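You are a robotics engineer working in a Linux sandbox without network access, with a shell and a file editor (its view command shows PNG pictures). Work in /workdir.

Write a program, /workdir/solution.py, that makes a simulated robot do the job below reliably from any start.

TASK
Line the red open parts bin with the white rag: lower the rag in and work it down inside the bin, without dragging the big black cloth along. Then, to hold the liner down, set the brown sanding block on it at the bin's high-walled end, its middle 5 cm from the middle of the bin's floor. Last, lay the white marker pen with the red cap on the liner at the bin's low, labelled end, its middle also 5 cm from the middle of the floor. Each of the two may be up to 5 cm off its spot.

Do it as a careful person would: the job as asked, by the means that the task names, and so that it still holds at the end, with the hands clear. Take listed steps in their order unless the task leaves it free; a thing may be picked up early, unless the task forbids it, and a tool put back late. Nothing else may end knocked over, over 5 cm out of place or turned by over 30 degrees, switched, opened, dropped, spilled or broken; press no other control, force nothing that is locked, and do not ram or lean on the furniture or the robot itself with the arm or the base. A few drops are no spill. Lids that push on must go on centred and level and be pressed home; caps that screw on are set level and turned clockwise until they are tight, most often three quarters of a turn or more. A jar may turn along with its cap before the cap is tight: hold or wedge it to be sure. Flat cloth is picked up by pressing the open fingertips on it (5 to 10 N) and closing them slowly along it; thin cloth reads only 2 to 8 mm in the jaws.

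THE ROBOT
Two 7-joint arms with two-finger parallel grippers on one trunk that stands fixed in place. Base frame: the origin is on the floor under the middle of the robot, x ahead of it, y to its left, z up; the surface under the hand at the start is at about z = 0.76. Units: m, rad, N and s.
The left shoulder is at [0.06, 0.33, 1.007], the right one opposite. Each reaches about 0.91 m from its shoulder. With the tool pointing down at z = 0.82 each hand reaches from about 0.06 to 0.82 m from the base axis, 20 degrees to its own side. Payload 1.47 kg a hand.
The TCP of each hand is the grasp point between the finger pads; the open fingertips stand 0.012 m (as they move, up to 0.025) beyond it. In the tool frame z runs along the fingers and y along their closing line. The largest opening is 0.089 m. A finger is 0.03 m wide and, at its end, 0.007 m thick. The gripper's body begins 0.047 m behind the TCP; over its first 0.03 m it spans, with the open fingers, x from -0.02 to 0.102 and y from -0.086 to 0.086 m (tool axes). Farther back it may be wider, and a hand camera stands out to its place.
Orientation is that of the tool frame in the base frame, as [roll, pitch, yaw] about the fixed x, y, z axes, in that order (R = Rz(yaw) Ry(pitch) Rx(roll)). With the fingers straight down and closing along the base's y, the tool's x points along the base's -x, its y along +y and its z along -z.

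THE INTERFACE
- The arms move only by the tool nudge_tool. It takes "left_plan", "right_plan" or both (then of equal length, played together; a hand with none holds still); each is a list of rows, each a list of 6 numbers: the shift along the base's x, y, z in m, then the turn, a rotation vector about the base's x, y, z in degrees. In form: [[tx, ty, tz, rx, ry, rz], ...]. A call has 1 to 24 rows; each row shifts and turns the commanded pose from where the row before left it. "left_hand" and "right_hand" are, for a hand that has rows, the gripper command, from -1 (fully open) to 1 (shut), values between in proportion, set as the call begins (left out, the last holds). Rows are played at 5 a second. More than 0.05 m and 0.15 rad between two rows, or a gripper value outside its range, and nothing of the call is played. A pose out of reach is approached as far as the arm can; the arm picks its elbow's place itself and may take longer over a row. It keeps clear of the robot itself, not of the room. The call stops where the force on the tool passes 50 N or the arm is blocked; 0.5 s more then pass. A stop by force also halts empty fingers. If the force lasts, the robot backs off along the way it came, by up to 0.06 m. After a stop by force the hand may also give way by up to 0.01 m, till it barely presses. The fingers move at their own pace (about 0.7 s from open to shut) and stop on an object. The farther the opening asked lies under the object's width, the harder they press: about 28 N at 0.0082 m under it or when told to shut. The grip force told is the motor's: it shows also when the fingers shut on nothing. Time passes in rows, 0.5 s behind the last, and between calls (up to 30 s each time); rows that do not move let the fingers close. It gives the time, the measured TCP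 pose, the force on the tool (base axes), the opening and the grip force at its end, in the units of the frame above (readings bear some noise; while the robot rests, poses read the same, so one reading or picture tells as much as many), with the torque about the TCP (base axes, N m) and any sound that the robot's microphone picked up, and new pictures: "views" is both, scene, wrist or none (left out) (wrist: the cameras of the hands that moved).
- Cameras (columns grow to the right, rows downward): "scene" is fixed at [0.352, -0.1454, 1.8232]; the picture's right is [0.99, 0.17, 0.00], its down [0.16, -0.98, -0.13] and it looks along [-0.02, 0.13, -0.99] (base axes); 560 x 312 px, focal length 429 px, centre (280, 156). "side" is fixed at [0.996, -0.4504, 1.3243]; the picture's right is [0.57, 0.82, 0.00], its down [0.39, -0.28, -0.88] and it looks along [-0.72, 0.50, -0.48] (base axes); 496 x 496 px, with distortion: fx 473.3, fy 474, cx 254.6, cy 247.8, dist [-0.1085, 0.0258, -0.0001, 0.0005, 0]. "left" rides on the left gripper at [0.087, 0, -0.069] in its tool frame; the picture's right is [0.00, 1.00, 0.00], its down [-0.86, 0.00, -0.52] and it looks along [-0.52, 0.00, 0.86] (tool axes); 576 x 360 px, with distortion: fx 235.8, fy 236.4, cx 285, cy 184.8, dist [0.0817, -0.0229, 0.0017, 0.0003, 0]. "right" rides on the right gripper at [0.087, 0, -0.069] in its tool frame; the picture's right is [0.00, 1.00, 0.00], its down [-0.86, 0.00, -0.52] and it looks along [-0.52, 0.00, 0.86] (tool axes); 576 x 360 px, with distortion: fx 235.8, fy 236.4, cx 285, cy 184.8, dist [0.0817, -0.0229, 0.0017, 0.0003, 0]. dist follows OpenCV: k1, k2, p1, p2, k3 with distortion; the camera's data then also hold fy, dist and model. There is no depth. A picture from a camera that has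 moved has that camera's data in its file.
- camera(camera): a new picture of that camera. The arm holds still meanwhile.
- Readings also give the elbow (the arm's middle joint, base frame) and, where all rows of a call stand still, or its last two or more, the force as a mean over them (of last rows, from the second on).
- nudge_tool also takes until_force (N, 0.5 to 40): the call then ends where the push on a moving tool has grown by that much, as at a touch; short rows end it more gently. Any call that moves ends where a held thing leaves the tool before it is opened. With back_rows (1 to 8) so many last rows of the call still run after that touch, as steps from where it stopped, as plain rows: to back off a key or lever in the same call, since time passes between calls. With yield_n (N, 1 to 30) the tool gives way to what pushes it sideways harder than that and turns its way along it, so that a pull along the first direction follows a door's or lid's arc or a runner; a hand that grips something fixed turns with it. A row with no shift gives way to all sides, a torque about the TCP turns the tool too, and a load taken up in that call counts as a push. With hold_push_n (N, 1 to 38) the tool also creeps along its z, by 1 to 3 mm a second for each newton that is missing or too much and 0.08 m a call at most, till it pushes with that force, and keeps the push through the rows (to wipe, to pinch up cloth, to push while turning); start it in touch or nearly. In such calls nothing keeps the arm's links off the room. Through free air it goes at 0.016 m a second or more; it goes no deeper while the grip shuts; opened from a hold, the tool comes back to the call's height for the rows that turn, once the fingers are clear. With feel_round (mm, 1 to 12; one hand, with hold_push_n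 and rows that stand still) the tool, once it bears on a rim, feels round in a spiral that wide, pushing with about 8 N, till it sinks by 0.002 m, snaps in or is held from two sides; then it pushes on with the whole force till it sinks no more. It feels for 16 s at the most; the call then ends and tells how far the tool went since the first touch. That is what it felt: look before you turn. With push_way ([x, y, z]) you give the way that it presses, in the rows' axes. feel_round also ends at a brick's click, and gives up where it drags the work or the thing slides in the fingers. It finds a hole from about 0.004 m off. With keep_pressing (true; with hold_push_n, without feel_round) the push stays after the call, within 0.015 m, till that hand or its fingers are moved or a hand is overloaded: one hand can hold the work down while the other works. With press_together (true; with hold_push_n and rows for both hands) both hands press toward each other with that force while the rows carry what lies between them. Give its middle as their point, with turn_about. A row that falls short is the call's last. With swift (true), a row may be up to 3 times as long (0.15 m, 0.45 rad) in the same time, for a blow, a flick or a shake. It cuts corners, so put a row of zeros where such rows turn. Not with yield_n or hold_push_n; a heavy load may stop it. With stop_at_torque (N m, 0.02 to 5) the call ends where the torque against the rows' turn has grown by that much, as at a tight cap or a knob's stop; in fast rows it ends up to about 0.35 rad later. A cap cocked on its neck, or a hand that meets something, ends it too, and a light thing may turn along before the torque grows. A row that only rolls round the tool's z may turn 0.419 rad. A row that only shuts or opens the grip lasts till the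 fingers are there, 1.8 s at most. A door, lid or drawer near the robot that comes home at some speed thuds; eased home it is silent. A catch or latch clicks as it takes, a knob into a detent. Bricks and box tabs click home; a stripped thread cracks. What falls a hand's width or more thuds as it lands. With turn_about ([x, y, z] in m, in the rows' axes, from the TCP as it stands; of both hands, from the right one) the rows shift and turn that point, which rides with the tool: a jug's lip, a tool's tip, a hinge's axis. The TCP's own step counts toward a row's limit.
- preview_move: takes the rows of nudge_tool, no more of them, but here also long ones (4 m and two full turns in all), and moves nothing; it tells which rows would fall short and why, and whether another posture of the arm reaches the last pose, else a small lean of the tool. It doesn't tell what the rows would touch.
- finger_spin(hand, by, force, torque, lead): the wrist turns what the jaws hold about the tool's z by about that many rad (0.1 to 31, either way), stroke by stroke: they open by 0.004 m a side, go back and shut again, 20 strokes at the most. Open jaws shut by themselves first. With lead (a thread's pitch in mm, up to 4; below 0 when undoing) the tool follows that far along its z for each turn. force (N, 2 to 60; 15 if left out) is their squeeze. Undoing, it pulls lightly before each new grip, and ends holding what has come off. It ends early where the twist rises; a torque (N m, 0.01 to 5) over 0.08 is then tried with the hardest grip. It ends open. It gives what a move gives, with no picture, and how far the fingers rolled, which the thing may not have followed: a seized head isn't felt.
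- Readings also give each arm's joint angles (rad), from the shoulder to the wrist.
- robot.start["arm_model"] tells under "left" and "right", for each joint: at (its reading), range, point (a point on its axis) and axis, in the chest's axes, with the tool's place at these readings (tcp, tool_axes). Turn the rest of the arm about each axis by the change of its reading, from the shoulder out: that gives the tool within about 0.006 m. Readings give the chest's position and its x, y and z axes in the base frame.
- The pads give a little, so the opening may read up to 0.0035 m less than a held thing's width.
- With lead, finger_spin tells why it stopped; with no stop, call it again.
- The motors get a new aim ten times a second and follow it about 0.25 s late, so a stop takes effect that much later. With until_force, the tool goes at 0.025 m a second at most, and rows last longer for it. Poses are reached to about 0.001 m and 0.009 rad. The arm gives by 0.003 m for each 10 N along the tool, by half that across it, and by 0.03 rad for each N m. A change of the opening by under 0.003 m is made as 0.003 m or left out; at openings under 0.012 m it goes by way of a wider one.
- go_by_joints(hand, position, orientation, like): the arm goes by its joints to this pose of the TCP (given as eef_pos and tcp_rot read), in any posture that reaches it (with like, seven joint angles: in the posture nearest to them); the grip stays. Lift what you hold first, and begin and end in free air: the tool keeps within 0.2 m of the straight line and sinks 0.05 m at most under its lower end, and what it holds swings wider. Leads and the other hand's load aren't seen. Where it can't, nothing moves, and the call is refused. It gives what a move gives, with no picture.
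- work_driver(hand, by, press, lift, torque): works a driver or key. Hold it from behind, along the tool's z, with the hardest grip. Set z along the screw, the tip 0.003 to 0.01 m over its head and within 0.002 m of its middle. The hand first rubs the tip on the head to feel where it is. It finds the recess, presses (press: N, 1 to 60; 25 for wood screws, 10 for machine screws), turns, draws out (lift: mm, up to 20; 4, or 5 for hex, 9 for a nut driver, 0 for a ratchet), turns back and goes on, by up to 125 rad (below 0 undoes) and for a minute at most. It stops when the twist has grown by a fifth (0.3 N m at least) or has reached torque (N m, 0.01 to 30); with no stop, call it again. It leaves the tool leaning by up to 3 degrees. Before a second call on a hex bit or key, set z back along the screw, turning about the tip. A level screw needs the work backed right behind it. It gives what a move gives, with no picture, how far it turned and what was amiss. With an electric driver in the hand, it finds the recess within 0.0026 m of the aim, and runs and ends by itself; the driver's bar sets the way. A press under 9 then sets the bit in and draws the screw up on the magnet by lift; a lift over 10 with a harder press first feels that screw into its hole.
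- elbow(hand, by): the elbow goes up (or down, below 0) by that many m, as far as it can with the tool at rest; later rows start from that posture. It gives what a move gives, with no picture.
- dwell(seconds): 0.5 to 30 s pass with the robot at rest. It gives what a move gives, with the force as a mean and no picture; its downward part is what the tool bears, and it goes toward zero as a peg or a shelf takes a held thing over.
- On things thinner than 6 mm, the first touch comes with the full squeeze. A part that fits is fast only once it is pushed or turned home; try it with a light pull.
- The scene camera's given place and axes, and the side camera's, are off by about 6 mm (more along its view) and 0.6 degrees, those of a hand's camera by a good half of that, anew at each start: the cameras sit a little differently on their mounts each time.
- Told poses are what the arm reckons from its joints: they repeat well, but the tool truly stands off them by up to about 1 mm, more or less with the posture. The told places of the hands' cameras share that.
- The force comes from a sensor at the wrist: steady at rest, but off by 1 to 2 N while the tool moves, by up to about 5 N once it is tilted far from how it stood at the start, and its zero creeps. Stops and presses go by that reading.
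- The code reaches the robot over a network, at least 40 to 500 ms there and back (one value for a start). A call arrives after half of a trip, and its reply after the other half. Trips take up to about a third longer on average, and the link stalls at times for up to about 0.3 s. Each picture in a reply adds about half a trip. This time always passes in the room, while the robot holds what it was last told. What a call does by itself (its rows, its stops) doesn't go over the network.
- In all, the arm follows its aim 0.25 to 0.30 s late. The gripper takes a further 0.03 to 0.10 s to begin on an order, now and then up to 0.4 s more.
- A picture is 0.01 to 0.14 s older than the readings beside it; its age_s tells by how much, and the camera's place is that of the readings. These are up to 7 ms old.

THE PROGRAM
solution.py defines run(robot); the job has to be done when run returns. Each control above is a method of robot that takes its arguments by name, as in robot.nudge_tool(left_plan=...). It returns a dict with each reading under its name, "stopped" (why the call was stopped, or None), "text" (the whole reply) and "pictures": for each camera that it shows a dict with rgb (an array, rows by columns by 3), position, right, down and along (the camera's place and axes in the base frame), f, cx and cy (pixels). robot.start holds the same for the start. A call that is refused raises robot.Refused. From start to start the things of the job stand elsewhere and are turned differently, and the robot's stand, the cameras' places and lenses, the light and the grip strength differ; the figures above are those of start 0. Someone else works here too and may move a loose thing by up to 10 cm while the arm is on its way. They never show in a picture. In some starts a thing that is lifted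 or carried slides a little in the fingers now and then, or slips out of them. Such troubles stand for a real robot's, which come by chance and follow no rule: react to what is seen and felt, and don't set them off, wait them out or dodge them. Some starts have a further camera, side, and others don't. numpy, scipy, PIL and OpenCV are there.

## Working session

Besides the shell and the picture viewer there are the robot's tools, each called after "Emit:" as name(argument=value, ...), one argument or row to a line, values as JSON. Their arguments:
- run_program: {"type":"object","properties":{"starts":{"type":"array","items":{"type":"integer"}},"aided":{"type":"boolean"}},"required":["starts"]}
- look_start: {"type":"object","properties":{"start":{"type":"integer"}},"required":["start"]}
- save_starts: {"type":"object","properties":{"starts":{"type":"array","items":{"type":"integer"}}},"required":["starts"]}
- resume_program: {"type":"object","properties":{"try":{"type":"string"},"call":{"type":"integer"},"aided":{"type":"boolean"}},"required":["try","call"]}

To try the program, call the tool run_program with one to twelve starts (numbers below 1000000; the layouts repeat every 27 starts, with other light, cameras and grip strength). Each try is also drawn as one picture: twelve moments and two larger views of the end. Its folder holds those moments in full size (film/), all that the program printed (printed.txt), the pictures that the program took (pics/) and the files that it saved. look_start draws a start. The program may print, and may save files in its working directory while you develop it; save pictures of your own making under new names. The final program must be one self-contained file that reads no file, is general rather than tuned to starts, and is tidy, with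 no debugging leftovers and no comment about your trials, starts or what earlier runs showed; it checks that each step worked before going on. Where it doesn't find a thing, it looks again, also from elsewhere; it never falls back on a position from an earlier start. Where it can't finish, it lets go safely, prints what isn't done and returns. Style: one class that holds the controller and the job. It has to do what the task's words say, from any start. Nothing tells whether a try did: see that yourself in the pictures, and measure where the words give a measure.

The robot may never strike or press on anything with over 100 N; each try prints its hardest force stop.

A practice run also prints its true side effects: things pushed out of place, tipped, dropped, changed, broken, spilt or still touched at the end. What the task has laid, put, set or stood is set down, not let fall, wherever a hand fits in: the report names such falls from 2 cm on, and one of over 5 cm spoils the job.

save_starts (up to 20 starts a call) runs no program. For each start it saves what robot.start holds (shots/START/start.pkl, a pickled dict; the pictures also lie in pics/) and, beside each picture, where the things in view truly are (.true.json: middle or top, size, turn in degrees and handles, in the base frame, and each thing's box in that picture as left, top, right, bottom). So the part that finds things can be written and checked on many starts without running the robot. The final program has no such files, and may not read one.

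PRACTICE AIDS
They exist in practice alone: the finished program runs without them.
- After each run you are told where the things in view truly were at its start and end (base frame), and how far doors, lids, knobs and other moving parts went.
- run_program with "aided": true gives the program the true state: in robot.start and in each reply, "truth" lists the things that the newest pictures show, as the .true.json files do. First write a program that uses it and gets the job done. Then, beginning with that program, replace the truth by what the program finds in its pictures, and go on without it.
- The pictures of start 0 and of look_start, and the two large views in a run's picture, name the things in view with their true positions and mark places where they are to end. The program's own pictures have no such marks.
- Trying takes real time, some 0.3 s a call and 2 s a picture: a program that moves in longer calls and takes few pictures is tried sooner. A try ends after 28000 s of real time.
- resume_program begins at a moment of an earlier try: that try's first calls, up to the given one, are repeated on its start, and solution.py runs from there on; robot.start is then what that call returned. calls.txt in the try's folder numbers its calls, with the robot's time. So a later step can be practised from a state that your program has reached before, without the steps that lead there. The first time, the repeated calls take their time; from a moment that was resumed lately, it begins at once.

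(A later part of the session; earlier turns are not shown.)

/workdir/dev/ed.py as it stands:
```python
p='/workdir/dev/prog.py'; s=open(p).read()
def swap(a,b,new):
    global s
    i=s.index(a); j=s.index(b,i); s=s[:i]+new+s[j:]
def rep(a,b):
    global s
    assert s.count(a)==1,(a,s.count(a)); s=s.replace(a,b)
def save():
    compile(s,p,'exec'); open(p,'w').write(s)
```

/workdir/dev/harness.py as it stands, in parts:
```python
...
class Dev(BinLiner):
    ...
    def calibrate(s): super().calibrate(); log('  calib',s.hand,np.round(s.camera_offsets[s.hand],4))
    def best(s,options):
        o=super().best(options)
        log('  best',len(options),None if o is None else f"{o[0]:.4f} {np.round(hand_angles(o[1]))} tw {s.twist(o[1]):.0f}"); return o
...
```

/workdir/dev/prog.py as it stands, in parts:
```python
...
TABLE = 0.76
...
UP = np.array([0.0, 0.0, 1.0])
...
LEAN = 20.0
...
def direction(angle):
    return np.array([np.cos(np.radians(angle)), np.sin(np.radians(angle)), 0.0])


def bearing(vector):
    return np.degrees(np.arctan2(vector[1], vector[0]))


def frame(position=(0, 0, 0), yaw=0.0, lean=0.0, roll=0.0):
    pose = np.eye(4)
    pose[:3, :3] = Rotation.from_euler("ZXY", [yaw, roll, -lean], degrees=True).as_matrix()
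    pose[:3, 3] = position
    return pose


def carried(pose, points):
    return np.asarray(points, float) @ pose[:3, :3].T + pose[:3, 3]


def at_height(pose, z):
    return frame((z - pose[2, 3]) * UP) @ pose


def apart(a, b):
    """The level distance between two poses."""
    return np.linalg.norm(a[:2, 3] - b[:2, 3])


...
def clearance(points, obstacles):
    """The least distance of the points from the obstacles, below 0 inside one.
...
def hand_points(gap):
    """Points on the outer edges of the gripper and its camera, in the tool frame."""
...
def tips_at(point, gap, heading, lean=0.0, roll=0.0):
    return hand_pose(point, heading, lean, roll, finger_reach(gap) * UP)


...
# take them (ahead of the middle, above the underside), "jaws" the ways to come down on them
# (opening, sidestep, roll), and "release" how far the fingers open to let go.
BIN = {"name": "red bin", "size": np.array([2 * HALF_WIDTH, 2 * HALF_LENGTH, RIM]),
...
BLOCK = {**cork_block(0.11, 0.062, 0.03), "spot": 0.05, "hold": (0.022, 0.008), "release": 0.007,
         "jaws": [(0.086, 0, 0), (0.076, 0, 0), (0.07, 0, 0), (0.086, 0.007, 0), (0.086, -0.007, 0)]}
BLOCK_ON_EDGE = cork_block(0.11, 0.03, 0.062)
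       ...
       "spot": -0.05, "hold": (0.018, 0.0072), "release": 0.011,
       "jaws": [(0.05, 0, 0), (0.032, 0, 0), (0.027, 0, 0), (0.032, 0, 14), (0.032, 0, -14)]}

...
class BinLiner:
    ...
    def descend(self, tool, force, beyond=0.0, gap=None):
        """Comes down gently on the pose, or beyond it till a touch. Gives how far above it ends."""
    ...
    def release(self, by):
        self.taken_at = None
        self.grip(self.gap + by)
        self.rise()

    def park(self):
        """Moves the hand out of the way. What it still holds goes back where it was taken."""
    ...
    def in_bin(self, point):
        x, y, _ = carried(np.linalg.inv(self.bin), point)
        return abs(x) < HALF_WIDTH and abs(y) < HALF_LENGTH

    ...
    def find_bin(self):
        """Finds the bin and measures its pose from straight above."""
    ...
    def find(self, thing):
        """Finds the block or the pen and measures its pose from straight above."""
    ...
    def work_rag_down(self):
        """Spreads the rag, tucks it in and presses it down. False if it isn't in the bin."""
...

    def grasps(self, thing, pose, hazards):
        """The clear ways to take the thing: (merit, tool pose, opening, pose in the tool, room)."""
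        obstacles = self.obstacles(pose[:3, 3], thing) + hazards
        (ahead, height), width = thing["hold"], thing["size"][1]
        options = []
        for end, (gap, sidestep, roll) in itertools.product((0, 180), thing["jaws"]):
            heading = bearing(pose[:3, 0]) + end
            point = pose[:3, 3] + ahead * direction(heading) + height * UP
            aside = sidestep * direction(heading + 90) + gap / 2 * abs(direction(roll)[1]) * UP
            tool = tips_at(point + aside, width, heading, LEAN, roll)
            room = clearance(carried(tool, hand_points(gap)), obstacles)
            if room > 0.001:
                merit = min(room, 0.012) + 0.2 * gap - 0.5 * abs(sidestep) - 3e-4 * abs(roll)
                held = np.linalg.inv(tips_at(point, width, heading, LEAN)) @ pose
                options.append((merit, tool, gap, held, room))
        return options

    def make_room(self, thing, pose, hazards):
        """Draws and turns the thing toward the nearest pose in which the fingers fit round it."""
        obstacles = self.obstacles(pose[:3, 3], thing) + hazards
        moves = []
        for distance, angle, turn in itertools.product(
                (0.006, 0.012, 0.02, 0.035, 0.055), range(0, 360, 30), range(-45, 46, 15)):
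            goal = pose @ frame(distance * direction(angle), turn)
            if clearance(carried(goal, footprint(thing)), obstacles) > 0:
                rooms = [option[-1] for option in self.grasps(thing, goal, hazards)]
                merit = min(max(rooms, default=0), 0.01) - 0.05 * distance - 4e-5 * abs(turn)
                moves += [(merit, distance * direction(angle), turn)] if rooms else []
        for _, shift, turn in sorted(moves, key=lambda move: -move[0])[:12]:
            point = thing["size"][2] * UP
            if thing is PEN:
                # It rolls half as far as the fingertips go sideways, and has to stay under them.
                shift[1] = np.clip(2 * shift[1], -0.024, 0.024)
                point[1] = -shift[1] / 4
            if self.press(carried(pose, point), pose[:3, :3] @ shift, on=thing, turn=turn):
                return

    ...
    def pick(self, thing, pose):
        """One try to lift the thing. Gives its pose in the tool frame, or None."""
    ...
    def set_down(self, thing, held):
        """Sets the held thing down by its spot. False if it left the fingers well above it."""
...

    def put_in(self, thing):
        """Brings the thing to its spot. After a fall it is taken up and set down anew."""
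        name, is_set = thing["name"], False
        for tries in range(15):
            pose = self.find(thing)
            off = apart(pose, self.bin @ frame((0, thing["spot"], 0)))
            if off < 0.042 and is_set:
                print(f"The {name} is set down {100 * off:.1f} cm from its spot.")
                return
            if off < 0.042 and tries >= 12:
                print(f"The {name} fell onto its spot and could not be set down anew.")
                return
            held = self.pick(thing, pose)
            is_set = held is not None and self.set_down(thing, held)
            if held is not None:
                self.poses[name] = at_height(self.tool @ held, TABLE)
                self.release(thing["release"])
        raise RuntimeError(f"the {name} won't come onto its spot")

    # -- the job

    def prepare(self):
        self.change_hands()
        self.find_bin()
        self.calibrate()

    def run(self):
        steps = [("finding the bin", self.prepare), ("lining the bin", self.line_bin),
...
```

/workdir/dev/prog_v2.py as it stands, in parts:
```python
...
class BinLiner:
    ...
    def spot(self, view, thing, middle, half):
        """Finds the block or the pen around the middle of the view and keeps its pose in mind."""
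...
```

```bash
cd /workdir; python3 - <<'E'
import sys; sys.path.insert(0,'dev')
from ed import *
swap('    def grasps(self','    def make_room','''    def grasps(self, thing, pose, hazards):
        """The clear ways to take the thing: (merit, tool pose, opening, pose in the tool, room)."""
        obstacles = self.obstacles(pose[:3, 3], thing) + hazards
        (ahead, height), options = thing["hold"], []
        for end, (gap, sidestep) in itertools.product((0, 180), thing["jaws"]):
            heading = bearing(pose[:3, 0]) + end
            point = pose[:3, 3] + ahead * direction(heading) + height * UP
            centred = tips_at(point, thing["size"][1], heading, LEAN)
            tool = centred @ frame((0, sidestep, 0))
            room = clearance(carried(tool, hand_points(gap)), obstacles)
            if room > 0.001:
                merit = min(room, 0.012) + 0.2 * gap - 0.5 * abs(sidestep)
                options.append((merit, tool, gap, np.linalg.inv(centred) @ pose, room))
        return options

''')
rep('''"jaws": [(0.086, 0, 0), (0.076, 0, 0), (0.07, 0, 0), (0.086, 0.007, 0), (0.086, -0.007, 0)]}''',
    '''"jaws": [(0.086, 0), (0.076, 0), (0.07, 0), (0.086, 0.007), (0.086, -0.007)]}''')
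rep('''"jaws": [(0.05, 0, 0), (0.032, 0, 0), (0.027, 0, 0), (0.032, 0, 14), (0.032, 0, -14)]}''',
    '''"jaws": [(0.05, 0), (0.036, 0), (0.027, 0), (0.036, 0.005), (0.036, -0.005)]}''')
rep("# (opening, sidestep, roll), and","# (opening, sidestep), and")
swap('    def put_in','    # -- the job','''    def set_aside(self, thing, held, place):
        """Sets the held thing down on the table at the place. False if the hand can't get there."""
        obstacles = self.obstacles(place[:3, 3], thing)
        gripper = hand_points(self.gap + thing["release"])
        tools = [place @ frame(yaw=turn) @ np.linalg.inv(held) for turn in (0, 180)]
        options = [(clearance(carried(tool, gripper), obstacles), tool) for tool in tools]
        plan = self.best([option for option in options if option[0] > 0])
        if plan is not None:
            self.descend(plan[1], 3.5, 0.015)
        return plan is not None

    def put_in(self, thing):
        """Brings the thing to its spot. If it falls into the bin, it is taken out to begin anew."""
        name, is_set, origin = thing["name"], False, None
        for tries in range(16):
            pose = self.find(thing)
            off = apart(pose, self.bin @ frame((0, thing["spot"], 0)))
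            if off < 0.042 and is_set:
                print(f"The {name} is set down {100 * off:.1f} cm from its spot.")
                return
            if off < 0.042 and tries >= 12:
                print(f"The {name} fell onto its spot and could not be set down anew.")
                return
            held, is_set = self.pick(thing, pose), False
            if held is None:
                continue
            inside = self.in_bin(pose[:3, 3])
            origin = pose if origin is None and not inside else origin
            aside = inside and origin is not None and self.set_aside(thing, held, origin)
            is_set = not aside and self.set_down(thing, held)
            self.poses[name] = at_height(self.tool @ held, TABLE)
            self.release(thing["release"])
            if aside and thing is BLOCK:
                self.work_rag_down()
        raise RuntimeError(f"the {name} won't come onto its spot")

''')
save()
E
grep -E ' 11[5-7]\.[0-9] s' runs/019_start2/calls.txt; sed -n '/^#55 /,/^#59 /p' runs/019_start2/log.txt | cut -c1-140
cat > solution.py <<'E'
import sys; sys.path.insert(0,'/workdir/dev')
from harness import *
def run(robot):
    d=Dev(robot); d.hand='right'; d.find_bin(); d.calibrate()
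    d.put_in(BLOCK); d.park()
E
```

```text
65 115.9 s nudge_tool
66 116.1 s preview_move
67 117.6 s nudge_tool
68 117.7 s camera
#55 t=113.8/199 r n=5 [0.595, -0.186, 0.951] F [0.0, -0.2, -0.7] gap 0.062 J7 0.4 
  truth sanding block [0.476, -0.188, 0.935] 8.0 -> [0.576, -0.189, 0.935] 8.0 0
#56 t=115.9/203 r n=6 [0.469, -0.191, 0.95] F [0.5, 0.0, -0.6] gap 0.0 J7 -0.2 STOP row 6 (right hand): the held thing left the tool; the co
  truth sanding block [0.576, -0.189, 0.935] 8.0 -> [0.456, -0.198, 0.791] 48.0 90
  REL A sanding block DROP-down
#57 t=117.6/205 r n=4 right=-1.00 [0.412, -0.198, 1.016] F [0.2, -0.2, -0.4] gap 0.0888 J7 -0.2 
  #58 see red bin [0.416 0.063 0.76 ] err [ 2.4 -3.5  0.5] 2.3 tilt 0 [0.69 0.97 0.02]
  #58 see sanding block None
  #59 see sanding block None
  #59 see sanding block None
  #60 see sanding block None
  #60 see sanding block None
  #61 see sanding block [ 0.411 -0.249  0.76 ] err [-44.7 -50.9 -16. ] 10.8 tilt 90 [1.   0.62 0.11]
#62 t=121.9/215 r n=4 right=-1.00 [0.347, -0.249, 1.014] F [-0.2, 0.0, -0.2] gap 0.0888 J7 -0.3 
  #63 see red bin None
  #63 see sanding block None
  #63 see sanding block None
#64 t=125.6/221 r n=9 right=-1.00 [0.341, -0.032, 1.166] F [0.3, -0.2, 0.0] gap 0.0888 J7 -0.2 
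  #65 see sanding block [ 0.455 -0.202  0.76 ] err [ -1.2  -3.6 -16. ] 14.3 tilt 90 [1.   0.69 0.04]
#66 t=128.4/225 r n=7 right=-1.00 [0.39, -0.202, 1.015] F [0.0, -0.2, 0.1] gap 0.0888 J7 -0.2 
  #67 see red bin [0.417 0.062 0.76 ] err [ 2.7 -4.3  0.5] 2.0 tilt 0 [0.66 0.97 0.01]
  #67 see sanding block None
  #67 see sanding block None
#68 t=132.3/232 r n=11 right=-1.00 [0.633, -0.007, 1.166] F [-0.3, -0.1, -0.4] gap 0.0888 J7 0.2 
  #69 see sanding block None
  #69 see sanding block None
#70 t=135.6/236 r n=9 right=-1.00 [0.636, -0.276, 1.166] F [-0.3, 0.1, -0.3] gap 0.0888 J7 0.1 
  #71 see sanding block None
  #71 see sanding block None
#72 t=139.2/241 r n=11 right=-1.00 [0.292, -0.316, 1.164] F [0.1, 0.0, -0.1] gap 0.0888 J7 -0.0 
  #73 see sanding block None
  #73 see sanding block None
#74 t=141.9/247 r n=7 right=-1.00 [0.32, -0.521, 1.121] F [0.1, 0.0, 0.0] gap 0.0888 J7 -1.0 
#75 t=146.3/254 l n=17 left_=-1.00 [0.456, 0.112, 1.026] F [0.1, -0.2, 0.1] gap 0.0888 J7 -2.0 
  #76 see red bin [0.414 0.064 0.76 ] err [ 0.2 -1.8  0.5] 1.1 tilt 0 [0.97 1.   0.17]
#77 t=153.0/265 l n=24 left_=-1.00 [0.379, 0.014, 1.026] F [0.4, 0.1, -0.6] gap 0.0888 J7 1.8 
#78 t=154.1/266 l n=2 left_=-1.00 [0.376, 0.01, 1.026] F [0.2, -0.2, -0.2] gap 0.0888 J7 2.0 
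  #79 see red bin [0.412 0.064 0.76 ] err [-1.8 -1.7  0.5] 0.8 tilt 0 [0.96 1.   0.15]
  #80 see red bin [0.414 0.067 0.76 ] err [-0.5  1.   0.5] 1.1 tilt 0 [0.95 1.   0.16]
  calib left [-0.0005 -0.0008 -0.0002]
#81 t=158.5/275 l n=9 left_=-1.00 [0.352, 0.233, 1.165] F [0.4, -0.4, -0.3] gap 0.0888 J7 2.1 
  #82 see sanding block None
  #82 see sanding block None
#83 t=162.2/282 l n=11 left_=-1.00 [0.208, -0.053, 1.166] F [0.3, -0.1, -0.4] gap 0.0888 J7 2.2 
  #84 see sanding block [ 0.467 -0.2    0.76 ] err [ 11.4  -1.6 -16. ] 9.2 tilt 90 [1.   0.81 0.05]
#85 t=166.7/289 l n=16 left_=-1.00 [0.32, 0.52, 1.12] F [0.4, -0.6, 0.0] gap 0.0888 J7 0.3 
#86 t=169.3/293 r n=9 right=-1.00 [0.428, -0.251, 1.016] F [0.0, -0.5, -0.1] gap 0.0888 J7 -1.4 
  #87 see red bin None
  #87 see sanding block None
  #87 see sanding block None
  REL fail the sanding block is nowhere to be seen
  #88 see marker pen None
  #88 see marker pen None
  #89 see marker pen [0.438 0.311 0.76 ] err [-8.3 11.2  0. ] -0.2 tilt 0 [1.   0.74 0.  ]
#90 t=175.8/306 r n=9 right=-1.00 [0.32, -0.521, 1.12] F [-0.1, -0.1, 0.0] gap 0.0888 J7 -1.1 
#91 t=178.1/308 l n=7 left_=-1.00 [0.387, 0.352, 1.016] F [0.4, -0.5, 0.3] gap 0.0888 J7 0.1 
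  #92 see red bin None
  #92 see marker pen [0.449 0.3   0.76 ] err [3.1 0.1 0. ] 0.0 tilt 0 [1.   0.83 0.02]
  best 8 0.0220 [-93.  20.   0.] tw -88
#93 t=182.0/315 l n=9 left_=-0.12 [0.449, 0.294, 0.95] F [0.1, -0.5, 0.0] gap 0.05 J7 -0.8 
  #94 see marker pen [0.447 0.301 0.76 ] err [1.2 0.6 0. ] 0.6 tilt 0 [1.   0.81 0.  ]
#95 t=183.6/319 l n=2 left_=-0.12 [0.446, 0.294, 0.95] F [0.6, -0.5, 0.2] gap 0.05 J7 -0.7 
#96 t=190.7/329 l n=22 until=4.00 [0.447, 0.294, 0.791] F [0.6, -0.5, 0.2] gap 0.05 J7 -0.8 
#97 t=192.1/333 l n=2 left_=1.00 [0.446, 0.294, 0.792] F [0.1, -1.1, 2.7] gap 0.0168 J7 -0.8 
  in_fingers err [1.5 0.7 1.3] 0.7 tilt 0 -> err [1.5 0.7 1.3] 0.7 tilt 0
#99 t=194.9/340 l n=9 [0.446, 0.294, 0.95] F [0.5, -0.4, 0.0] gap 0.0168 J7 -0.7 
  truth marker pen [0.445, 0.3, 0.769] -93.0 -> [0.445, 0.3, 0.927] -93.0 0
#100 t=196.6/344 l n=5 [0.546, 0.294, 0.95] F [0.2, -0.1, 0.2] gap 0.0168 J7 -0.8 
  truth marker pen [0.445, 0.3, 0.927] -93.0 -> [0.545, 0.299, 0.927] -93.0 0
#101 t=198.3/348 l n=5 [0.447, 0.294, 0.95] F [0.4, -0.7, 0.2] gap 0.0168 J7 -0.7 
  truth marker pen [0.545, 0.299, 0.927] -93.0 -> [0.446, 0.3, 0.927] -93.0 1
#102 t=203.9/363 l n=17 until=3.50 [0.447, 0.294, 0.826] F [0.3, -0.6, 0.0] gap 0.0168 J7 -0.8 
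  truth marker pen [0.446, 0.3, 0.927] -93.0 -> [0.446, 0.3, 0.802] -93.0 1
  REL B marker pen held [0. 1. 2.] 
#104 t=206.4/369 l n=6 until=3.50 [0.447, 0.294, 0.795] F [0.2, -0.7, 0.8] gap 0.0168 J7 -0.8 STOP row 6 (left hand): force by as much as wa
  truth marker pen [0.446, 0.3, 0.802] -93.0 -> [0.446, 0.3, 0.769] -93.0 0
#105 t=207.7/371 l n=2 left_=0.35 [0.447, 0.295, 0.795] F [0.7, -0.5, 0.1] gap 0.0288 J7 -0.8 
#106 t=210.2/374 l n=9 [0.447, 0.294, 0.95] F [0.6, -0.4, 0.1] gap 0.0288 J7 -0.7 
#107 t=211.9/376 l n=4 left_=-1.00 [0.449, 0.366, 1.015] F [0.4, -1.0, -0.2] gap 0.0888 J7 -0.9 
  #108 see red bin None
  #108 see marker pen [0.448 0.299 0.76 ] err [ 1.6 -1.3  0. ] 0.8 tilt 0 [1.   0.84 0.02]
  best 8 0.0220 [-92.  20.   0.] tw -89
#109 t=214.6/382 l n=4 left_=-0.12 [0.448, 0.307, 0.95] F [0.1, -0.7, 0.5] gap 0.05 J7 -0.8 
  #110 see marker pen [0.448 0.299 0.76 ] err [ 1.6 -0.7  0. ] 0.5 tilt 0 [1.   0.83 0.01]
#111 t=216.2/386 l n=2 left_=-0.12 [0.448, 0.308, 0.951] F [0.2, -0.4, 0.6] gap 0.05 J7 -0.8 
#112 t=223.3/400 l n=22 until=4.00 [0.448, 0.308, 0.79] F [-0.1, 0.0, 0.0] gap 0.05 J7 -0.8 
  truth marker pen [0.446, 0.3, 0.769] -93.0 -> [0.367, 0.314, 0.769] -110.0 0
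#113 t=224.8/402 l n=2 left_=1.00 [0.448, 0.309, 0.79] F [0.1, -0.3, 0.2] gap 0.0 J7 -0.8 
#114 t=226.3/405 l n=2 left_=-0.12 [0.448, 0.309, 0.79] F [0.1, -0.4, 0.1] gap 0.05 J7 -0.8 
  REL C marker pen nograsp
#115 t=229.1/410 l n=10 [0.448, 0.308, 0.95] F [0.2, -0.4, 0.2] gap 0.05 J7 -0.8 
#116 t=230.6/412 l n=4 left_=-1.00 [0.451, 0.365, 1.016] F [0.1, -0.4, 0.0] gap 0.0888 J7 -0.9 
  #117 see red bin None
  #117 see marker pen [0.368 0.312 0.76 ] err [ 1.1 -1.9  0. ] 0.6 tilt 0 [1.   0.84 0.01]
#118 t=233.2/418 l n=3 left_=-1.00 [0.383, 0.375, 1.015] F [-0.2, -0.2, 0.3] gap 0.0888 J7 -1.0 
  #119 see red bin None
  #119 see marker pen [0.369 0.313 0.76 ] err [ 1.8 -1.3  0. ] 0.3 tilt 0 [1.   0.84 0.02]
  best 8 0.0220 [-110.   20.    0.] tw -104
#120 t=235.5/423 l n=4 left_=-0.12 [0.365, 0.302, 0.95] F [0.3, -0.2, 0.3] gap 0.05 J7 -1.0 
  #121 see marker pen [0.368 0.313 0.76 ] err [ 0.7 -0.6  0. ] 0.0 tilt 0 [1.   0.81 0.01]
#122 t=237.1/426 l n=2 left_=-0.12 [0.364, 0.303, 0.95] F [0.2, -0.4, 0.0] gap 0.05 J7 -1.0 
#123 t=244.1/437 l n=21 until=4.00 [0.364, 0.302, 0.795] F [0.3, 0.1, 0.2] gap 0.05 J7 -1.1 
#124 t=245.6/440 l n=2 left_=1.00 [0.364, 0.302, 0.795] F [0.5, -0.8, 2.9] gap 0.0168 J7 -1.1 
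  in_fingers err [ 0.7 -0.9  1.2] -0.0 tilt 0 -> err [1.4 0.9 1.2] -0.0 tilt 0
#126 t=248.4/446 l n=9 [0.364, 0.303, 0.95] F [0.4, -0.4, -0.5] gap 0.0168 J7 -1.0 
  truth marker pen [0.367, 0.314, 0.769] -110.0 -> [0.367, 0.314, 0.924] -110.0 0
#127 t=250.1/449 l n=5 [0.464, 0.302, 0.949] F [-0.2, -0.7, -0.1] gap 0.0168 J7 -1.1 
  truth marker pen [0.367, 0.314, 0.924] -110.0 -> [0.467, 0.314, 0.923] -110.0 0
#128 t=251.6/452 l n=4 [0.447, 0.294, 0.95] F [0.3, -0.3, -0.3] gap 0.0168 J7 -0.8 
  truth marker pen [0.467, 0.314, 0.923] -110.0 -> [0.446, 0.306, 0.924] -92.0 1
#129 t=257.0/462 l n=17 until=3.50 [0.447, 0.294, 0.829] F [0.2, -0.7, 0.0] gap 0.0168 J7 -0.8 
  truth marker pen [0.446, 0.306, 0.924] -92.0 -> [0.446, 0.306, 0.803] -92.0 0
  REL A marker pen held [-1.  2.  1.] 
#131 t=259.7/469 l n=6 until=3.50 [0.447, 0.294, 0.795] F [0.3, -0.7, 0.4] gap 0.0168 J7 -0.8 STOP row 6 (left hand): force by as much as wa
  truth marker pen [0.446, 0.306, 0.803] -92.0 -> [0.446, 0.306, 0.769] -92.0 1
#132 t=261.0/472 l n=2 left_=0.35 [0.447, 0.295, 0.795] F [0.2, -0.6, 0.4] gap 0.0288 J7 -0.8 
#133 t=263.5/477 l n=9 [0.447, 0.295, 0.95] F [0.2, -0.5, 0.2] gap 0.0288 J7 -0.8 
#134 t=265.2/479 l n=4 left_=-1.00 [0.448, 0.37, 1.016] F [0.6, -0.6, -0.3] gap 0.0884 J7 -0.9 
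  #135 see red bin None
  #135 see marker pen [0.448 0.305 0.76 ] err [ 1.8 -0.5  0. ] 0.8 tilt 0 [1.   0.84 0.01]
  best 8 0.0220 [-91.  20.   0.] tw -89
#136 t=267.9/484 l n=4 left_=-0.12 [0.448, 0.314, 0.95] F [0.2, -0.3, 0.1] gap 0.0504 J7 -0.8 
  #137 see marker pen [0.447 0.306 0.76 ] err [0.6 0.1 0. ] 0.4 tilt 0 [1.   0.82 0.01]
#138 t=269.5/487 l n=2 left_=-0.12 [0.447, 0.315, 0.949] F [0.2, -0.4, 0.0] gap 0.0504 J7 -0.8 
#139 t=276.6/497 l n=22 until=4.00 [0.447, 0.315, 0.791] F [0.4, -0.5, -0.1] gap 0.0504 J7 -0.9 
#140 t=278.1/501 l n=2 left_=1.00 [0.447, 0.315, 0.791] F [0.2, -0.6, 0.0] gap 0.0168 J7 -0.9 
  in_fingers err [1.5 0.7 0.3] 0.2 tilt 0 -> err [1.5 1.7 0.3] 0.2 tilt 0
#142 t=280.9/508 l n=9 [0.447, 0.315, 0.951] F [0.4, -0.4, -0.4] gap 0.0168 J7 -0.8 
  truth marker pen [0.445, 0.306, 0.769] -92.0 -> [0.445, 0.306, 0.929] -92.0 1
#143 t=282.6/512 l n=5 [0.547, 0.315, 0.95] F [0.0, -0.4, -0.1] gap 0.0168 J7 -0.9 
  truth marker pen [0.445, 0.306, 0.929] -92.0 -> [0.545, 0.306, 0.928] -92.0 1
#144 t=284.2/514 l n=5 [0.447, 0.295, 0.95] F [0.4, -0.4, 0.0] gap 0.0168 J7 -0.8 
  truth marker pen [0.545, 0.306, 0.928] -92.0 -> [0.445, 0.286, 0.928] -92.0 1
#145 t=289.9/525 l n=17 until=3.50 [0.446, 0.293, 0.826] F [0.3, -0.5, -0.1] gap 0.0168 J7 -0.8 
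  truth marker pen [0.445, 0.286, 0.928] -92.0 -> [0.445, 0.284, 0.804] -92.0 1
  REL C marker pen held [0. 1. 0.] 
#147 t=292.6/532 l n=6 until=3.50 [0.448, 0.294, 0.791] F [0.8, -0.3, 0.1] gap 0.0168 J7 -0.8 STOP row 6 (left hand): force by as much as wa
  truth marker pen [0.445, 0.284, 0.804] -92.0 -> [0.446, 0.285, 0.769] -92.0 0
#148 t=293.9/534 l n=2 left_=0.35 [0.448, 0.294, 0.791] F [0.6, -0.4, -0.2] gap 0.0288 J7 -0.8 
#149 t=296.4/538 l n=9 [0.447, 0.294, 0.95] F [0.1, -0.7, -0.6] gap 0.0288 J7 -0.8 
#150 t=298.2/541 l n=4 left_=-1.00 [0.451, 0.35, 1.016] F [0.2, -0.7, -0.3] gap 0.0888 J7 -0.9 
  #151 see red bin None
  #151 see marker pen [0.448 0.284 0.76 ] err [ 1.5 -1.1  0. ] -0.2 tilt 0 [1.   0.85 0.01]
  best 8 0.0220 [-92.  20.   0.] tw -84
#152 t=300.8/546 l n=4 left_=-0.12 [0.447, 0.272, 0.95] F [0.4, -0.5, 0.2] gap 0.05 J7 -0.8 
  #153 see marker pen [0.447 0.285 0.76 ] err [1.5 0.5 0. ] -0.6 tilt 0 [1.   0.81 0.  ]
#154 t=302.4/550 l n=2 left_=-0.12 [0.447, 0.275, 0.95] F [0.7, -0.6, -0.1] gap 0.05 J7 -0.8 
#155 t=309.4/561 l n=21 until=4.00 [0.447, 0.274, 0.795] F [0.3, -0.4, 0.0] gap 0.05 J7 -0.8 
#156 t=310.9/564 l n=2 left_=1.00 [0.447, 0.274, 0.795] F [0.3, -0.5, 0.1] gap 0.0168 J7 -0.8 
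  in_fingers err [1.8 0.6 0.9] -0.7 tilt 0 -> err [1.7 0.1 0.9] -0.7 tilt 0
#158 t=313.7/571 l n=9 [0.447, 0.274, 0.95] F [0.6, -0.8, -0.7] gap 0.0168 J7 -0.8 
  truth marker pen [0.446, 0.285, 0.769] -92.0 -> [0.446, 0.285, 0.924] -93.0 3
#159 t=315.4/575 l n=5 [0.547, 0.274, 0.95] F [0.1, -0.5, -0.4] gap 0.0168 J7 -0.9 
  truth marker pen [0.446, 0.285, 0.924] -93.0 -> [0.546, 0.285, 0.923] -93.0 3
#160 t=317.1/579 l n=5 [0.447, 0.295, 0.95] F [0.6, -0.5, -0.4] gap 0.0168 J7 -0.8 
  truth marker pen [0.546, 0.285, 0.923] -93.0 -> [0.446, 0.305, 0.923] -93.0 3
#161 t=322.5/592 l n=17 until=3.50 [0.447, 0.294, 0.83] F [0.7, -0.7, -0.3] gap 0.0168 J7 -0.8 
  truth marker pen [0.446, 0.305, 0.923] -93.0 -> [0.446, 0.305, 0.803] -92.0 2
  REL A marker pen held [0. 1. 2.] 
#163 t=325.2/599 l n=6 until=3.50 [0.448, 0.294, 0.795] F [0.5, -0.6, 0.6] gap 0.0168 J7 -0.8 STOP row 6 (left hand): force by as much as wa
  truth marker pen [0.446, 0.305, 0.803] -92.0 -> [0.447, 0.305, 0.769] -92.0 0
#164 t=326.5/601 l n=2 left_=0.35 [0.448, 0.294, 0.795] F [0.6, -0.7, -0.1] gap 0.0288 J7 -0.8 
#165 t=329.0/605 l n=9 [0.448, 0.294, 0.95] F [0.7, -0.8, 0.0] gap 0.0288 J7 -0.8 
#166 t=330.7/608 l n=4 left_=-1.00 [0.449, 0.371, 1.015] F [0.5, -0.7, -0.4] gap 0.0884 J7 -0.9 
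  #167 see red bin None
  #167 see marker pen [0.45  0.304 0.76 ] err [ 2.9 -1.3  0. ] 0.8 tilt 0 [1.   0.83 0.02]
  best 8 0.0220 [-91.  20.   0.] tw -86
#168 t=333.3/614 l n=4 left_=-0.12 [0.45, 0.297, 0.95] F [0.8, -0.6, -0.2] gap 0.0496 J7 -0.8 
  #169 see marker pen [0.448 0.305 0.76 ] err [1.2 0.2 0. ] 0.7 tilt 0 [1.   0.81 0.  ]
#170 t=334.9/617 l n=2 left_=-0.12 [0.448, 0.298, 0.949] F [0.6, -0.8, 0.0] gap 0.0496 J7 -0.8 
#171 t=342.0/629 l n=22 until=4.00 [0.448, 0.298, 0.791] F [0.5, -0.7, -0.4] gap 0.0496 J7 -0.8 
#172 t=343.5/632 l n=2 left_=1.00 [0.448, 0.299, 0.792] F [0.8, -0.6, 1.3] gap 0.0168 J7 -0.8 
  in_fingers err [1.4 1.  0.8] -0.4 tilt 4 -> err [1.4 1.  0.8] -0.4 tilt 4
#174 t=346.2/638 l n=9 [0.448, 0.298, 0.95] F [0.4, -0.5, -0.9] gap 0.0168 J7 -0.8 
  truth marker pen [0.447, 0.304, 0.769] -91.0 -> [0.447, 0.304, 0.927] -91.0 4
#175 t=347.9/643 l n=5 [0.549, 0.299, 0.949] F [0.4, -0.7, -0.5] gap 0.0168 J7 -0.9 
  truth marker pen [0.447, 0.304, 0.927] -91.0 -> [0.547, 0.305, 0.927] -91.0 4
#176 t=349.6/646 l n=5 [0.447, 0.294, 0.95] F [0.5, -0.6, -0.3] gap 0.0168 J7 -0.8 
  truth marker pen [0.547, 0.305, 0.927] -91.0 -> [0.445, 0.3, 0.928] -92.0 4
#177 t=355.2/659 l n=17 until=3.50 [0.446, 0.294, 0.826] F [0.2, -0.8, -0.2] gap 0.0168 J7 -0.8 
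  truth marker pen [0.445, 0.3, 0.928] -92.0 -> [0.445, 0.3, 0.803] -92.0 4
  REL B marker pen held [0. 2. 0.] 
#179 t=357.9/666 l n=6 until=3.50 [0.447, 0.294, 0.792] F [0.6, -0.6, -0.2] gap 0.0168 J7 -0.8 STOP row 6 (left hand): force by as much as w
  truth marker pen [0.445, 0.3, 0.804] -92.0 -> [0.446, 0.3, 0.77] -92.0 2
#180 t=359.4/669 l n=2 left_=0.35 [0.447, 0.294, 0.792] F [0.7, -0.6, -0.1] gap 0.0288 J7 -0.8 
#181 t=361.9/672 l n=9 [0.447, 0.294, 0.951] F [0.8, -0.8, 0.1] gap 0.0288 J7 -0.8 
#182 t=363.6/674 l n=4 left_=-1.00 [0.449, 0.366, 1.015] F [0.3, -0.1, -0.5] gap 0.0888 J7 -1.0 
  #183 see red bin None
  #183 see marker pen [0.448 0.3   0.76 ] err [ 1.7 -0.3  0. ] 0.4 tilt 0 [1.   0.84 0.01]
  best 8 0.0220 [-92.  20.   0.] tw -85
#184 t=366.3/680 l n=4 left_=-0.12 [0.447, 0.288, 0.95] F [0.4, -0.5, -0.2] gap 0.05 J7 -0.8 
  #185 see marker pen [0.447 0.3   0.76 ] err [1.3 0.2 0. ] -0.1 tilt 0 [1.   0.81 0.  ]
#186 t=367.9/683 l n=2 left_=-0.12 [0.447, 0.289, 0.95] F [0.7, -0.7, -0.3] gap 0.05 J7 -0.8 
#187 t=374.9/690 l n=21 until=4.00 [0.448, 0.289, 0.795] F [0.5, -0.6, 0.2] gap 0.05 J7 -0.8 
#188 t=376.4/692 l n=2 left_=1.00 [0.448, 0.289, 0.795] F [0.5, -0.7, -0.5] gap 0.0168 J7 -0.8 
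  in_fingers err [2.1 0.2 0.8] -0.1 tilt 0 -> err [2.1 0.7 0.8] -0.1 tilt 0
#190 t=379.1/698 l n=9 [0.448, 0.289, 0.95] F [0.7, -0.4, -0.2] gap 0.0168 J7 -0.8 
  truth marker pen [0.446, 0.3, 0.769] -92.0 -> [0.446, 0.3, 0.924] -92.0 0
#191 t=380.8/702 l n=5 [0.548, 0.289, 0.95] F [0.6, -0.7, -0.6] gap 0.0168 J7 -0.9 
  truth marker pen [0.446, 0.3, 0.924] -92.0 -> [0.547, 0.3, 0.924] -92.0 0
#192 t=382.5/705 l n=5 [0.447, 0.294, 0.95] F [0.6, -0.5, -0.2] gap 0.0168 J7 -0.8 
  truth marker pen [0.547, 0.3, 0.924] -92.0 -> [0.446, 0.305, 0.924] -93.0 0
#193 t=387.9/717 l n=17 until=3.50 [0.447, 0.293, 0.829] F [0.4, -0.5, -0.4] gap 0.0168 J7 -0.8 
  truth marker pen [0.446, 0.305, 0.924] -93.0 -> [0.446, 0.305, 0.803] -92.0 0
  REL A marker pen held [-0.  1.  1.] 
#195 t=390.6/723 l n=6 until=3.50 [0.447, 0.294, 0.795] F [0.3, -0.6, 0.1] gap 0.0168 J7 -0.8 STOP row 6 (left hand): force by as much as wa
  truth marker pen [0.446, 0.305, 0.803] -92.0 -> [0.446, 0.306, 0.769] -92.0 0
#196 t=391.9/725 l n=2 left_=0.35 [0.447, 0.294, 0.795] F [0.4, -1.0, -0.5] gap 0.0288 J7 -0.8 
#197 t=394.4/729 l n=9 [0.447, 0.294, 0.95] F [0.6, -0.7, -0.2] gap 0.0288 J7 -0.8 
#198 t=396.1/731 l n=4 left_=-1.00 [0.448, 0.371, 1.015] F [0.6, -0.6, -0.3] gap 0.0888 J7 -1.0 
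  #199 see red bin None
  #199 see marker pen [0.448 0.306 0.76 ] err [ 2.2 -0.4  0. ] -0.4 tilt 0 [1.   0.85 0.02]
  best 8 0.0220 [-92.  20.   0.] tw -88
#200 t=398.5/737 l n=4 left_=-0.12 [0.448, 0.299, 0.95] F [0.4, -0.7, -0.2] gap 0.05 J7 -0.8 
  #201 see marker pen [0.447 0.306 0.76 ] err [1.  0.2 0. ] 0.4 tilt 0 [1.   0.81 0.  ]
#202 t=400.1/740 l n=2 left_=-0.12 [0.447, 0.3, 0.95] F [0.4, -0.8, -0.4] gap 0.05 J7 -0.8 
#203 t=407.2/752 l n=22 until=4.00 [0.446, 0.3, 0.792] F [0.8, -0.6, -0.2] gap 0.05 J7 -0.9 
#204 t=408.7/755 l n=2 left_=1.00 [0.446, 0.3, 0.792] F [0.6, -0.6, 0.0] gap 0.0168 J7 -0.9 
  in_fingers err [ 1.7 -0.   1.2] -0.7 tilt 2 -> err [1.7 0.5 1.2] -0.7 tilt 2
#206 t=411.4/762 l n=9 [0.447, 0.3, 0.95] F [0.7, -0.6, -0.4] gap 0.0168 J7 -0.8 
  truth marker pen [0.445, 0.306, 0.769] -91.0 -> [0.445, 0.305, 0.927] -91.0 2
#207 t=413.1/766 l n=5 [0.547, 0.3, 0.95] F [0.6, -0.4, -0.3] gap 0.0168 J7 -0.9 
  truth marker pen [0.445, 0.305, 0.927] -91.0 -> [0.546, 0.305, 0.925] -92.0 0
#208 t=414.8/769 l n=5 [0.447, 0.294, 0.95] F [1.0, -0.4, -0.5] gap 0.0168 J7 -0.8 
  truth marker pen [0.546, 0.305, 0.925] -92.0 -> [0.446, 0.3, 0.925] -92.0 0
#209 t=420.4/778 l n=17 until=3.50 [0.447, 0.294, 0.826] F [0.6, -0.7, -0.4] gap 0.0168 J7 -0.8 
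  truth marker pen [0.446, 0.3, 0.925] -92.0 -> [0.445, 0.3, 0.8] -92.0 1
  REL B marker pen held [-1.  2.  4.] 
#211 t=423.1/785 l n=6 until=3.50 [0.447, 0.294, 0.794] F [0.8, -1.1, 0.2] gap 0.0168 J7 -0.9 STOP row 6 (left hand): force by as much as wa
  truth marker pen [0.445, 0.3, 0.8] -92.0 -> [0.446, 0.3, 0.769] -92.0 0
#212 t=424.4/787 l n=2 left_=0.35 [0.447, 0.294, 0.794] F [0.8, -0.8, -0.2] gap 0.0288 J7 -0.9 
#213 t=426.9/792 l n=9 [0.447, 0.294, 0.95] F [1.1, -0.6, -0.3] gap 0.0288 J7 -0.8 
#214 t=428.5/795 l n=4 left_=-1.00 [0.449, 0.366, 1.015] F [1.0, -0.8, 0.2] gap 0.0888 J7 -1.0 
  #215 see red bin None
  #215 see marker pen [0.449 0.299 0.76 ] err [ 2.9 -0.6  0. ] 0.8 tilt 0 [1.   0.84 0.01]
  best 8 0.0220 [-91.  20.   0.] tw -88
#216 t=430.8/800 l n=4 left_=-0.12 [0.449, 0.308, 0.95] F [1.0, -0.5, -0.2] gap 0.0496 J7 -0.9 
  #217 see marker pen [0.448 0.3   0.76 ] err [2.  0.1 0. ] -0.3 tilt 0 [1.   0.82 0.01]
#218 t=432.3/803 l n=2 left_=-0.12 [0.448, 0.309, 0.95] F [1.1, -0.7, 0.0] gap 0.0496 J7 -0.9 
#219 t=439.4/815 l n=22 until=4.00 [0.448, 0.308, 0.791] F [0.8, -0.8, -0.3] gap 0.0496 J7 -0.9 
#220 t=440.9/817 l n=2 left_=1.00 [0.448, 0.308, 0.791] F [0.7, -0.7, -0.3] gap 0.0168 J7 -0.9 
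  in_fingers err [ 2.  -0.4  0.7] -0.6 tilt 0 -> err [2.1 1.6 0.7] -0.6 tilt 0
#222 t=443.6/825 l n=9 [0.448, 0.309, 0.95] F [0.7, -0.8, -0.7] gap 0.0168 J7 -0.9 
  truth marker pen [0.446, 0.3, 0.769] -92.0 -> [0.447, 0.3, 0.924] -93.0 4
#223 t=445.3/829 l n=5 [0.548, 0.308, 0.95] F [0.8, -0.7, -0.3] gap 0.0168 J7 -1.0 
  truth marker pen [0.447, 0.3, 0.924] -93.0 -> [0.547, 0.3, 0.924] -93.0 5
#224 t=447.0/832 l n=5 [0.447, 0.294, 0.95] F [0.9, -0.6, -0.4] gap 0.0168 J7 -0.8 
  truth marker pen [0.547, 0.3, 0.924] -93.0 -> [0.445, 0.286, 0.924] -93.0 9
#225 t=452.6/843 l n=17 until=3.50 [0.447, 0.294, 0.826] F [0.8, -0.4, -0.2] gap 0.0168 J7 -0.9 
  truth marker pen [0.445, 0.286, 0.924] -93.0 -> [0.445, 0.286, 0.799] -92.0 9
  REL C marker pen held [-2.  2.  5.] 
#227 t=455.2/848 l n=6 until=3.50 [0.446, 0.294, 0.794] F [0.9, -0.6, 0.4] gap 0.0168 J7 -0.9 STOP row 6 (left hand): force by as much as wa
  truth marker pen [0.445, 0.286, 0.799] -92.0 -> [0.445, 0.286, 0.769] -93.0 0
#228 t=456.5/851 l n=2 left_=0.35 [0.446, 0.294, 0.794] F [1.1, -0.8, -0.1] gap 0.0288 J7 -0.9 
#229 t=459.0/855 l n=9 [0.446, 0.294, 0.95] F [0.7, -1.0, -0.2] gap 0.0288 J7 -0.8 
#230 t=460.7/858 l n=4 left_=-1.00 [0.45, 0.351, 1.016] F [0.6, -0.6, -0.2] gap 0.0888 J7 -1.0 
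  #231 see red bin None
  #231 see marker pen [0.446 0.285 0.76 ] err [ 1.3 -0.9  0. ] -0.4 tilt 0 [1.   0.83 0.01]
  best 8 0.0220 [-93.  20.   0.] tw -86
#232 t=463.4/863 l n=4 left_=-0.12 [0.446, 0.278, 0.95] F [1.0, -0.5, -0.2] gap 0.05 J7 -0.8 
  #233 see marker pen [0.446 0.286 0.76 ] err [1.2 0.5 0. ] 1.0 tilt 0 [1.   0.81 0.  ]
#234 t=464.9/866 l n=2 left_=-0.12 [0.446, 0.28, 0.95] F [0.9, -0.9, 0.2] gap 0.05 J7 -0.8 
#235 t=472.0/877 l n=22 until=4.00 [0.446, 0.28, 0.791] F [0.7, -0.6, 0.2] gap 0.05 J7 -0.8 
#236 t=473.5/880 l n=2 left_=1.00 [0.446, 0.28, 0.792] F [0.7, -0.6, 0.2] gap 0.0168 J7 -0.8 
  in_fingers err [1.2 0.8 0.8] -0.9 tilt 3 -> err [1.2 0.8 0.8] -0.9 tilt 3
#238 t=476.1/886 l n=9 [0.446, 0.28, 0.95] F [0.8, -0.9, -0.2] gap 0.0 J7 -0.8 STOP row 9 (left hand): the held thing left the tool; the com
  truth marker pen [0.445, 0.286, 0.769] -91.0 -> [0.451, 0.294, 0.775] -93.0 39
#239 t=477.6/889 l n=2 left_=-0.12 [0.446, 0.28, 0.95] F [0.6, -0.9, -0.1] gap 0.0496 J7 -0.8 
  truth marker pen [0.451, 0.294, 0.775] -93.0 -> [0.437, 0.294, 0.768] -93.0 54
  REL B marker pen DROP-lift
#240 t=479.4/892 l n=4 left_=-1.00 [0.447, 0.351, 1.016] F [0.7, -1.1, -0.2] gap 0.0888 J7 -0.9 
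  #241 see red bin None
  #241 see marker pen [0.439 0.293 0.76 ] err [ 2. -1.  1.] 0.6 tilt 54 [1.   0.85 0.01]
  best 8 0.0220 [-92.  20.   0.] tw -85
#242 t=482.0/897 l n=4 left_=-0.12 [0.439, 0.281, 0.949] F [0.7, -0.4, -0.2] gap 0.0496 J7 -0.8 
  #243 see marker pen [0.438 0.294 0.76 ] err [1.4 0.5 1. ] 0.2 tilt 54 [1.   0.79 0.  ]
#244 t=483.6/900 l n=2 left_=-0.12 [0.438, 0.283, 0.951] F [0.5, -0.6, 0.0] gap 0.0496 J7 -0.8 
#245 t=490.6/912 l n=21 until=4.00 [0.438, 0.283, 0.793] F [0.5, -0.8, -0.3] gap 0.0496 J7 -0.8 
#246 t=492.0/915 l n=2 left_=1.00 [0.438, 0.283, 0.793] F [0.4, -1.0, 0.4] gap 0.0168 J7 -0.8 
  in_fingers err [ 1.2  0.7 -0.3] -0.8 tilt 54 -> err [ 1.1  0.2 -0.3] -0.8 tilt 54
#248 t=494.8/923 l n=9 [0.437, 0.283, 0.951] F [0.5, -0.6, -0.2] gap 0.0168 J7 -0.8 
  truth marker pen [0.437, 0.294, 0.768] -92.0 -> [0.436, 0.294, 0.926] -92.0 54
#249 t=496.5/926 l n=5 [0.538, 0.283, 0.95] F [0.7, -0.8, -0.6] gap 0.0168 J7 -0.9 
  truth marker pen [0.436, 0.294, 0.926] -92.0 -> [0.537, 0.294, 0.925] -92.0 54
#250 t=498.2/929 l n=5 [0.447, 0.294, 0.951] F [0.8, -0.5, 0.0] gap 0.0168 J7 -0.9 
  truth marker pen [0.537, 0.294, 0.925] -92.0 -> [0.446, 0.305, 0.926] -92.0 54
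#251 t=503.8/941 l n=17 until=3.50 [0.446, 0.294, 0.828] F [0.4, -0.9, -0.4] gap 0.0168 J7 -0.9 
  truth marker pen [0.446, 0.305, 0.926] -92.0 -> [0.446, 0.305, 0.803] -92.0 54
  REL A marker pen held [1. 1. 0.] 
#253 t=506.5/946 l n=6 until=3.50 [0.447, 0.293, 0.793] F [0.5, -1.0, 0.3] gap 0.0168 J7 -0.9 STOP row 6 (left hand): force by as much as wa
  truth marker pen [0.446, 0.305, 0.803] -92.0 -> [0.447, 0.304, 0.768] -92.0 54
#254 t=507.8/949 l n=2 left_=0.35 [0.448, 0.294, 0.793] F [0.7, -0.9, -0.2] gap 0.0288 J7 -0.9 
#255 t=510.3/952 l n=9 [0.447, 0.294, 0.949] F [0.6, -1.0, -0.2] gap 0.0288 J7 -0.9 
#256 t=512.0/954 l n=4 left_=-1.00 [0.449, 0.369, 1.016] F [0.7, -1.1, -0.2] gap 0.0884 J7 -1.0 
  #257 see red bin None
  #257 see marker pen [0.448 0.304 0.76 ] err [ 1.2 -0.5  1. ] 0.5 tilt 54 [1.   0.83 0.01]
  best 8 0.0220 [-92.  20.   0.] tw -89
#258 t=514.5/959 l n=4 left_=-0.12 [0.449, 0.311, 0.949] F [0.5, -0.6, -0.3] gap 0.0496 J7 -0.9 
  #259 see marker pen [0.448 0.304 0.76 ] err [0.9 0.2 1. ] -0.0 tilt 54 [1.   0.82 0.01]
#260 t=516.1/961 l n=2 left_=-0.12 [0.449, 0.313, 0.951] F [0.3, -1.1, -0.1] gap 0.0496 J7 -0.9 
#261 t=523.1/970 l n=22 until=4.00 [0.448, 0.312, 0.79] F [0.6, -0.9, -0.3] gap 0.0496 J7 -0.9 
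#262 t=524.6/972 l n=2 left_=1.00 [0.449, 0.314, 0.79] F [0.6, -1.0, -0.4] gap 0.0168 J7 -0.9 
  in_fingers err [1.3 0.  0.3] -0.0 tilt 54 -> err [1.4 3.  0.3] -0.0 tilt 54
#264 t=527.4/977 l n=9 [0.449, 0.313, 0.95] F [0.8, -0.8, -0.5] gap 0.0168 J7 -0.9 
  truth marker pen [0.447, 0.305, 0.768] -92.0 -> [0.447, 0.305, 0.928] -92.0 54
#265 t=529.1/981 l n=5 [0.549, 0.312, 0.95] F [0.6, -0.9, -0.2] gap 0.0168 J7 -1.0 
  truth marker pen [0.447, 0.305, 0.928] -92.0 -> [0.547, 0.304, 0.928] -92.0 54
#266 t=530.8/985 l n=5 [0.446, 0.295, 0.95] F [0.5, -0.8, 0.0] gap 0.0168 J7 -0.9 
  truth marker pen [0.547, 0.304, 0.928] -92.0 -> [0.445, 0.287, 0.928] -92.0 54
#267 t=536.4/994 l n=17 until=3.50 [0.447, 0.294, 0.826] F [1.1, -0.7, -0.4] gap 0.0168 J7 -0.9 
  truth marker pen [0.445, 0.287, 0.928] -92.0 -> [0.445, 0.286, 0.804] -93.0 54
  REL C marker pen held [-0.  2.  1.] 
#269 t=539.1/1000 l n=6 until=3.50 [0.447, 0.294, 0.79] F [0.5, -0.9, 0.0] gap 0.0168 J7 -0.9 STOP row 6 (left hand): force by as much as wa
  truth marker pen [0.445, 0.286, 0.804] -93.0 -> [0.445, 0.286, 0.768] -93.0 54
#270 t=540.4/1002 l n=2 left_=0.35 [0.447, 0.294, 0.79] F [0.3, -0.9, -0.3] gap 0.0288 J7 -0.9 
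#271 t=543.1/1005 l n=10 [0.446, 0.294, 0.95] F [0.5, -0.9, -0.4] gap 0.0288 J7 -0.9 
```

Emit:
resume_program(
  try="019_start2",
  call=67,
  aided=true,
)

```text
start 2: the program ran to its end; ended at 327 s after 117 calls; force stops 0; side effects: none; picture: runs/028_start2/film.png
truly, at the start (base frame, m): white rag middle [0.728, -0.035, 0.771], its own corners [[0.571, -0.034, 0.762], [0.65, -0.093, 0.761], [0.902, -0.116, 0.761], [0.785, 0.069, 0.761]], 90% lying open; red parts bin middle [0.414, 0.066, 0.822], turned -18.0 degrees; sanding block middle [0.456, -0.193, 0.775], turned 7.0 degrees; reject bin top [0.414, 0.066, 0.764], turned -18.0 degrees; marker pen middle [0.446, 0.3, 0.769], turned -93.0 degrees
truly, at the end (base frame, m): white rag middle [0.728, -0.035, 0.771], its own corners [[0.571, -0.034, 0.762], [0.65, -0.093, 0.761], [0.902, -0.116, 0.761], [0.785, 0.069, 0.761]], 90% lying open; red parts bin middle [0.414, 0.066, 0.823], turned -18.0 degrees; sanding block middle [0.422, 0.104, 0.779], turned 120.0 degrees; reject bin top [0.414, 0.066, 0.764], turned -18.0 degrees; marker pen middle [0.446, 0.3, 0.769], turned -93.0 degrees; sander lever middle [0.63, -0.421, 0.867], turned to -11.0 degrees (shut -11.0, open 1.0)
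truly, parts that move: sander lever turns from -11 (shut) to 1 (open) degrees: -11 at the start, -11 to -11 on the way, -11 at the end; sander pad turns from 0 (shut) to 360 (open) degrees: -0 at the start, -0 to -0 on the way, -0 at the end; blow gun trigger turns from 0 (shut) to 15 (open) degrees: -0 at the start, -0 to -0 on the way, -0 at the end
The sanding block is set down 1.3 cm from its spot.
```

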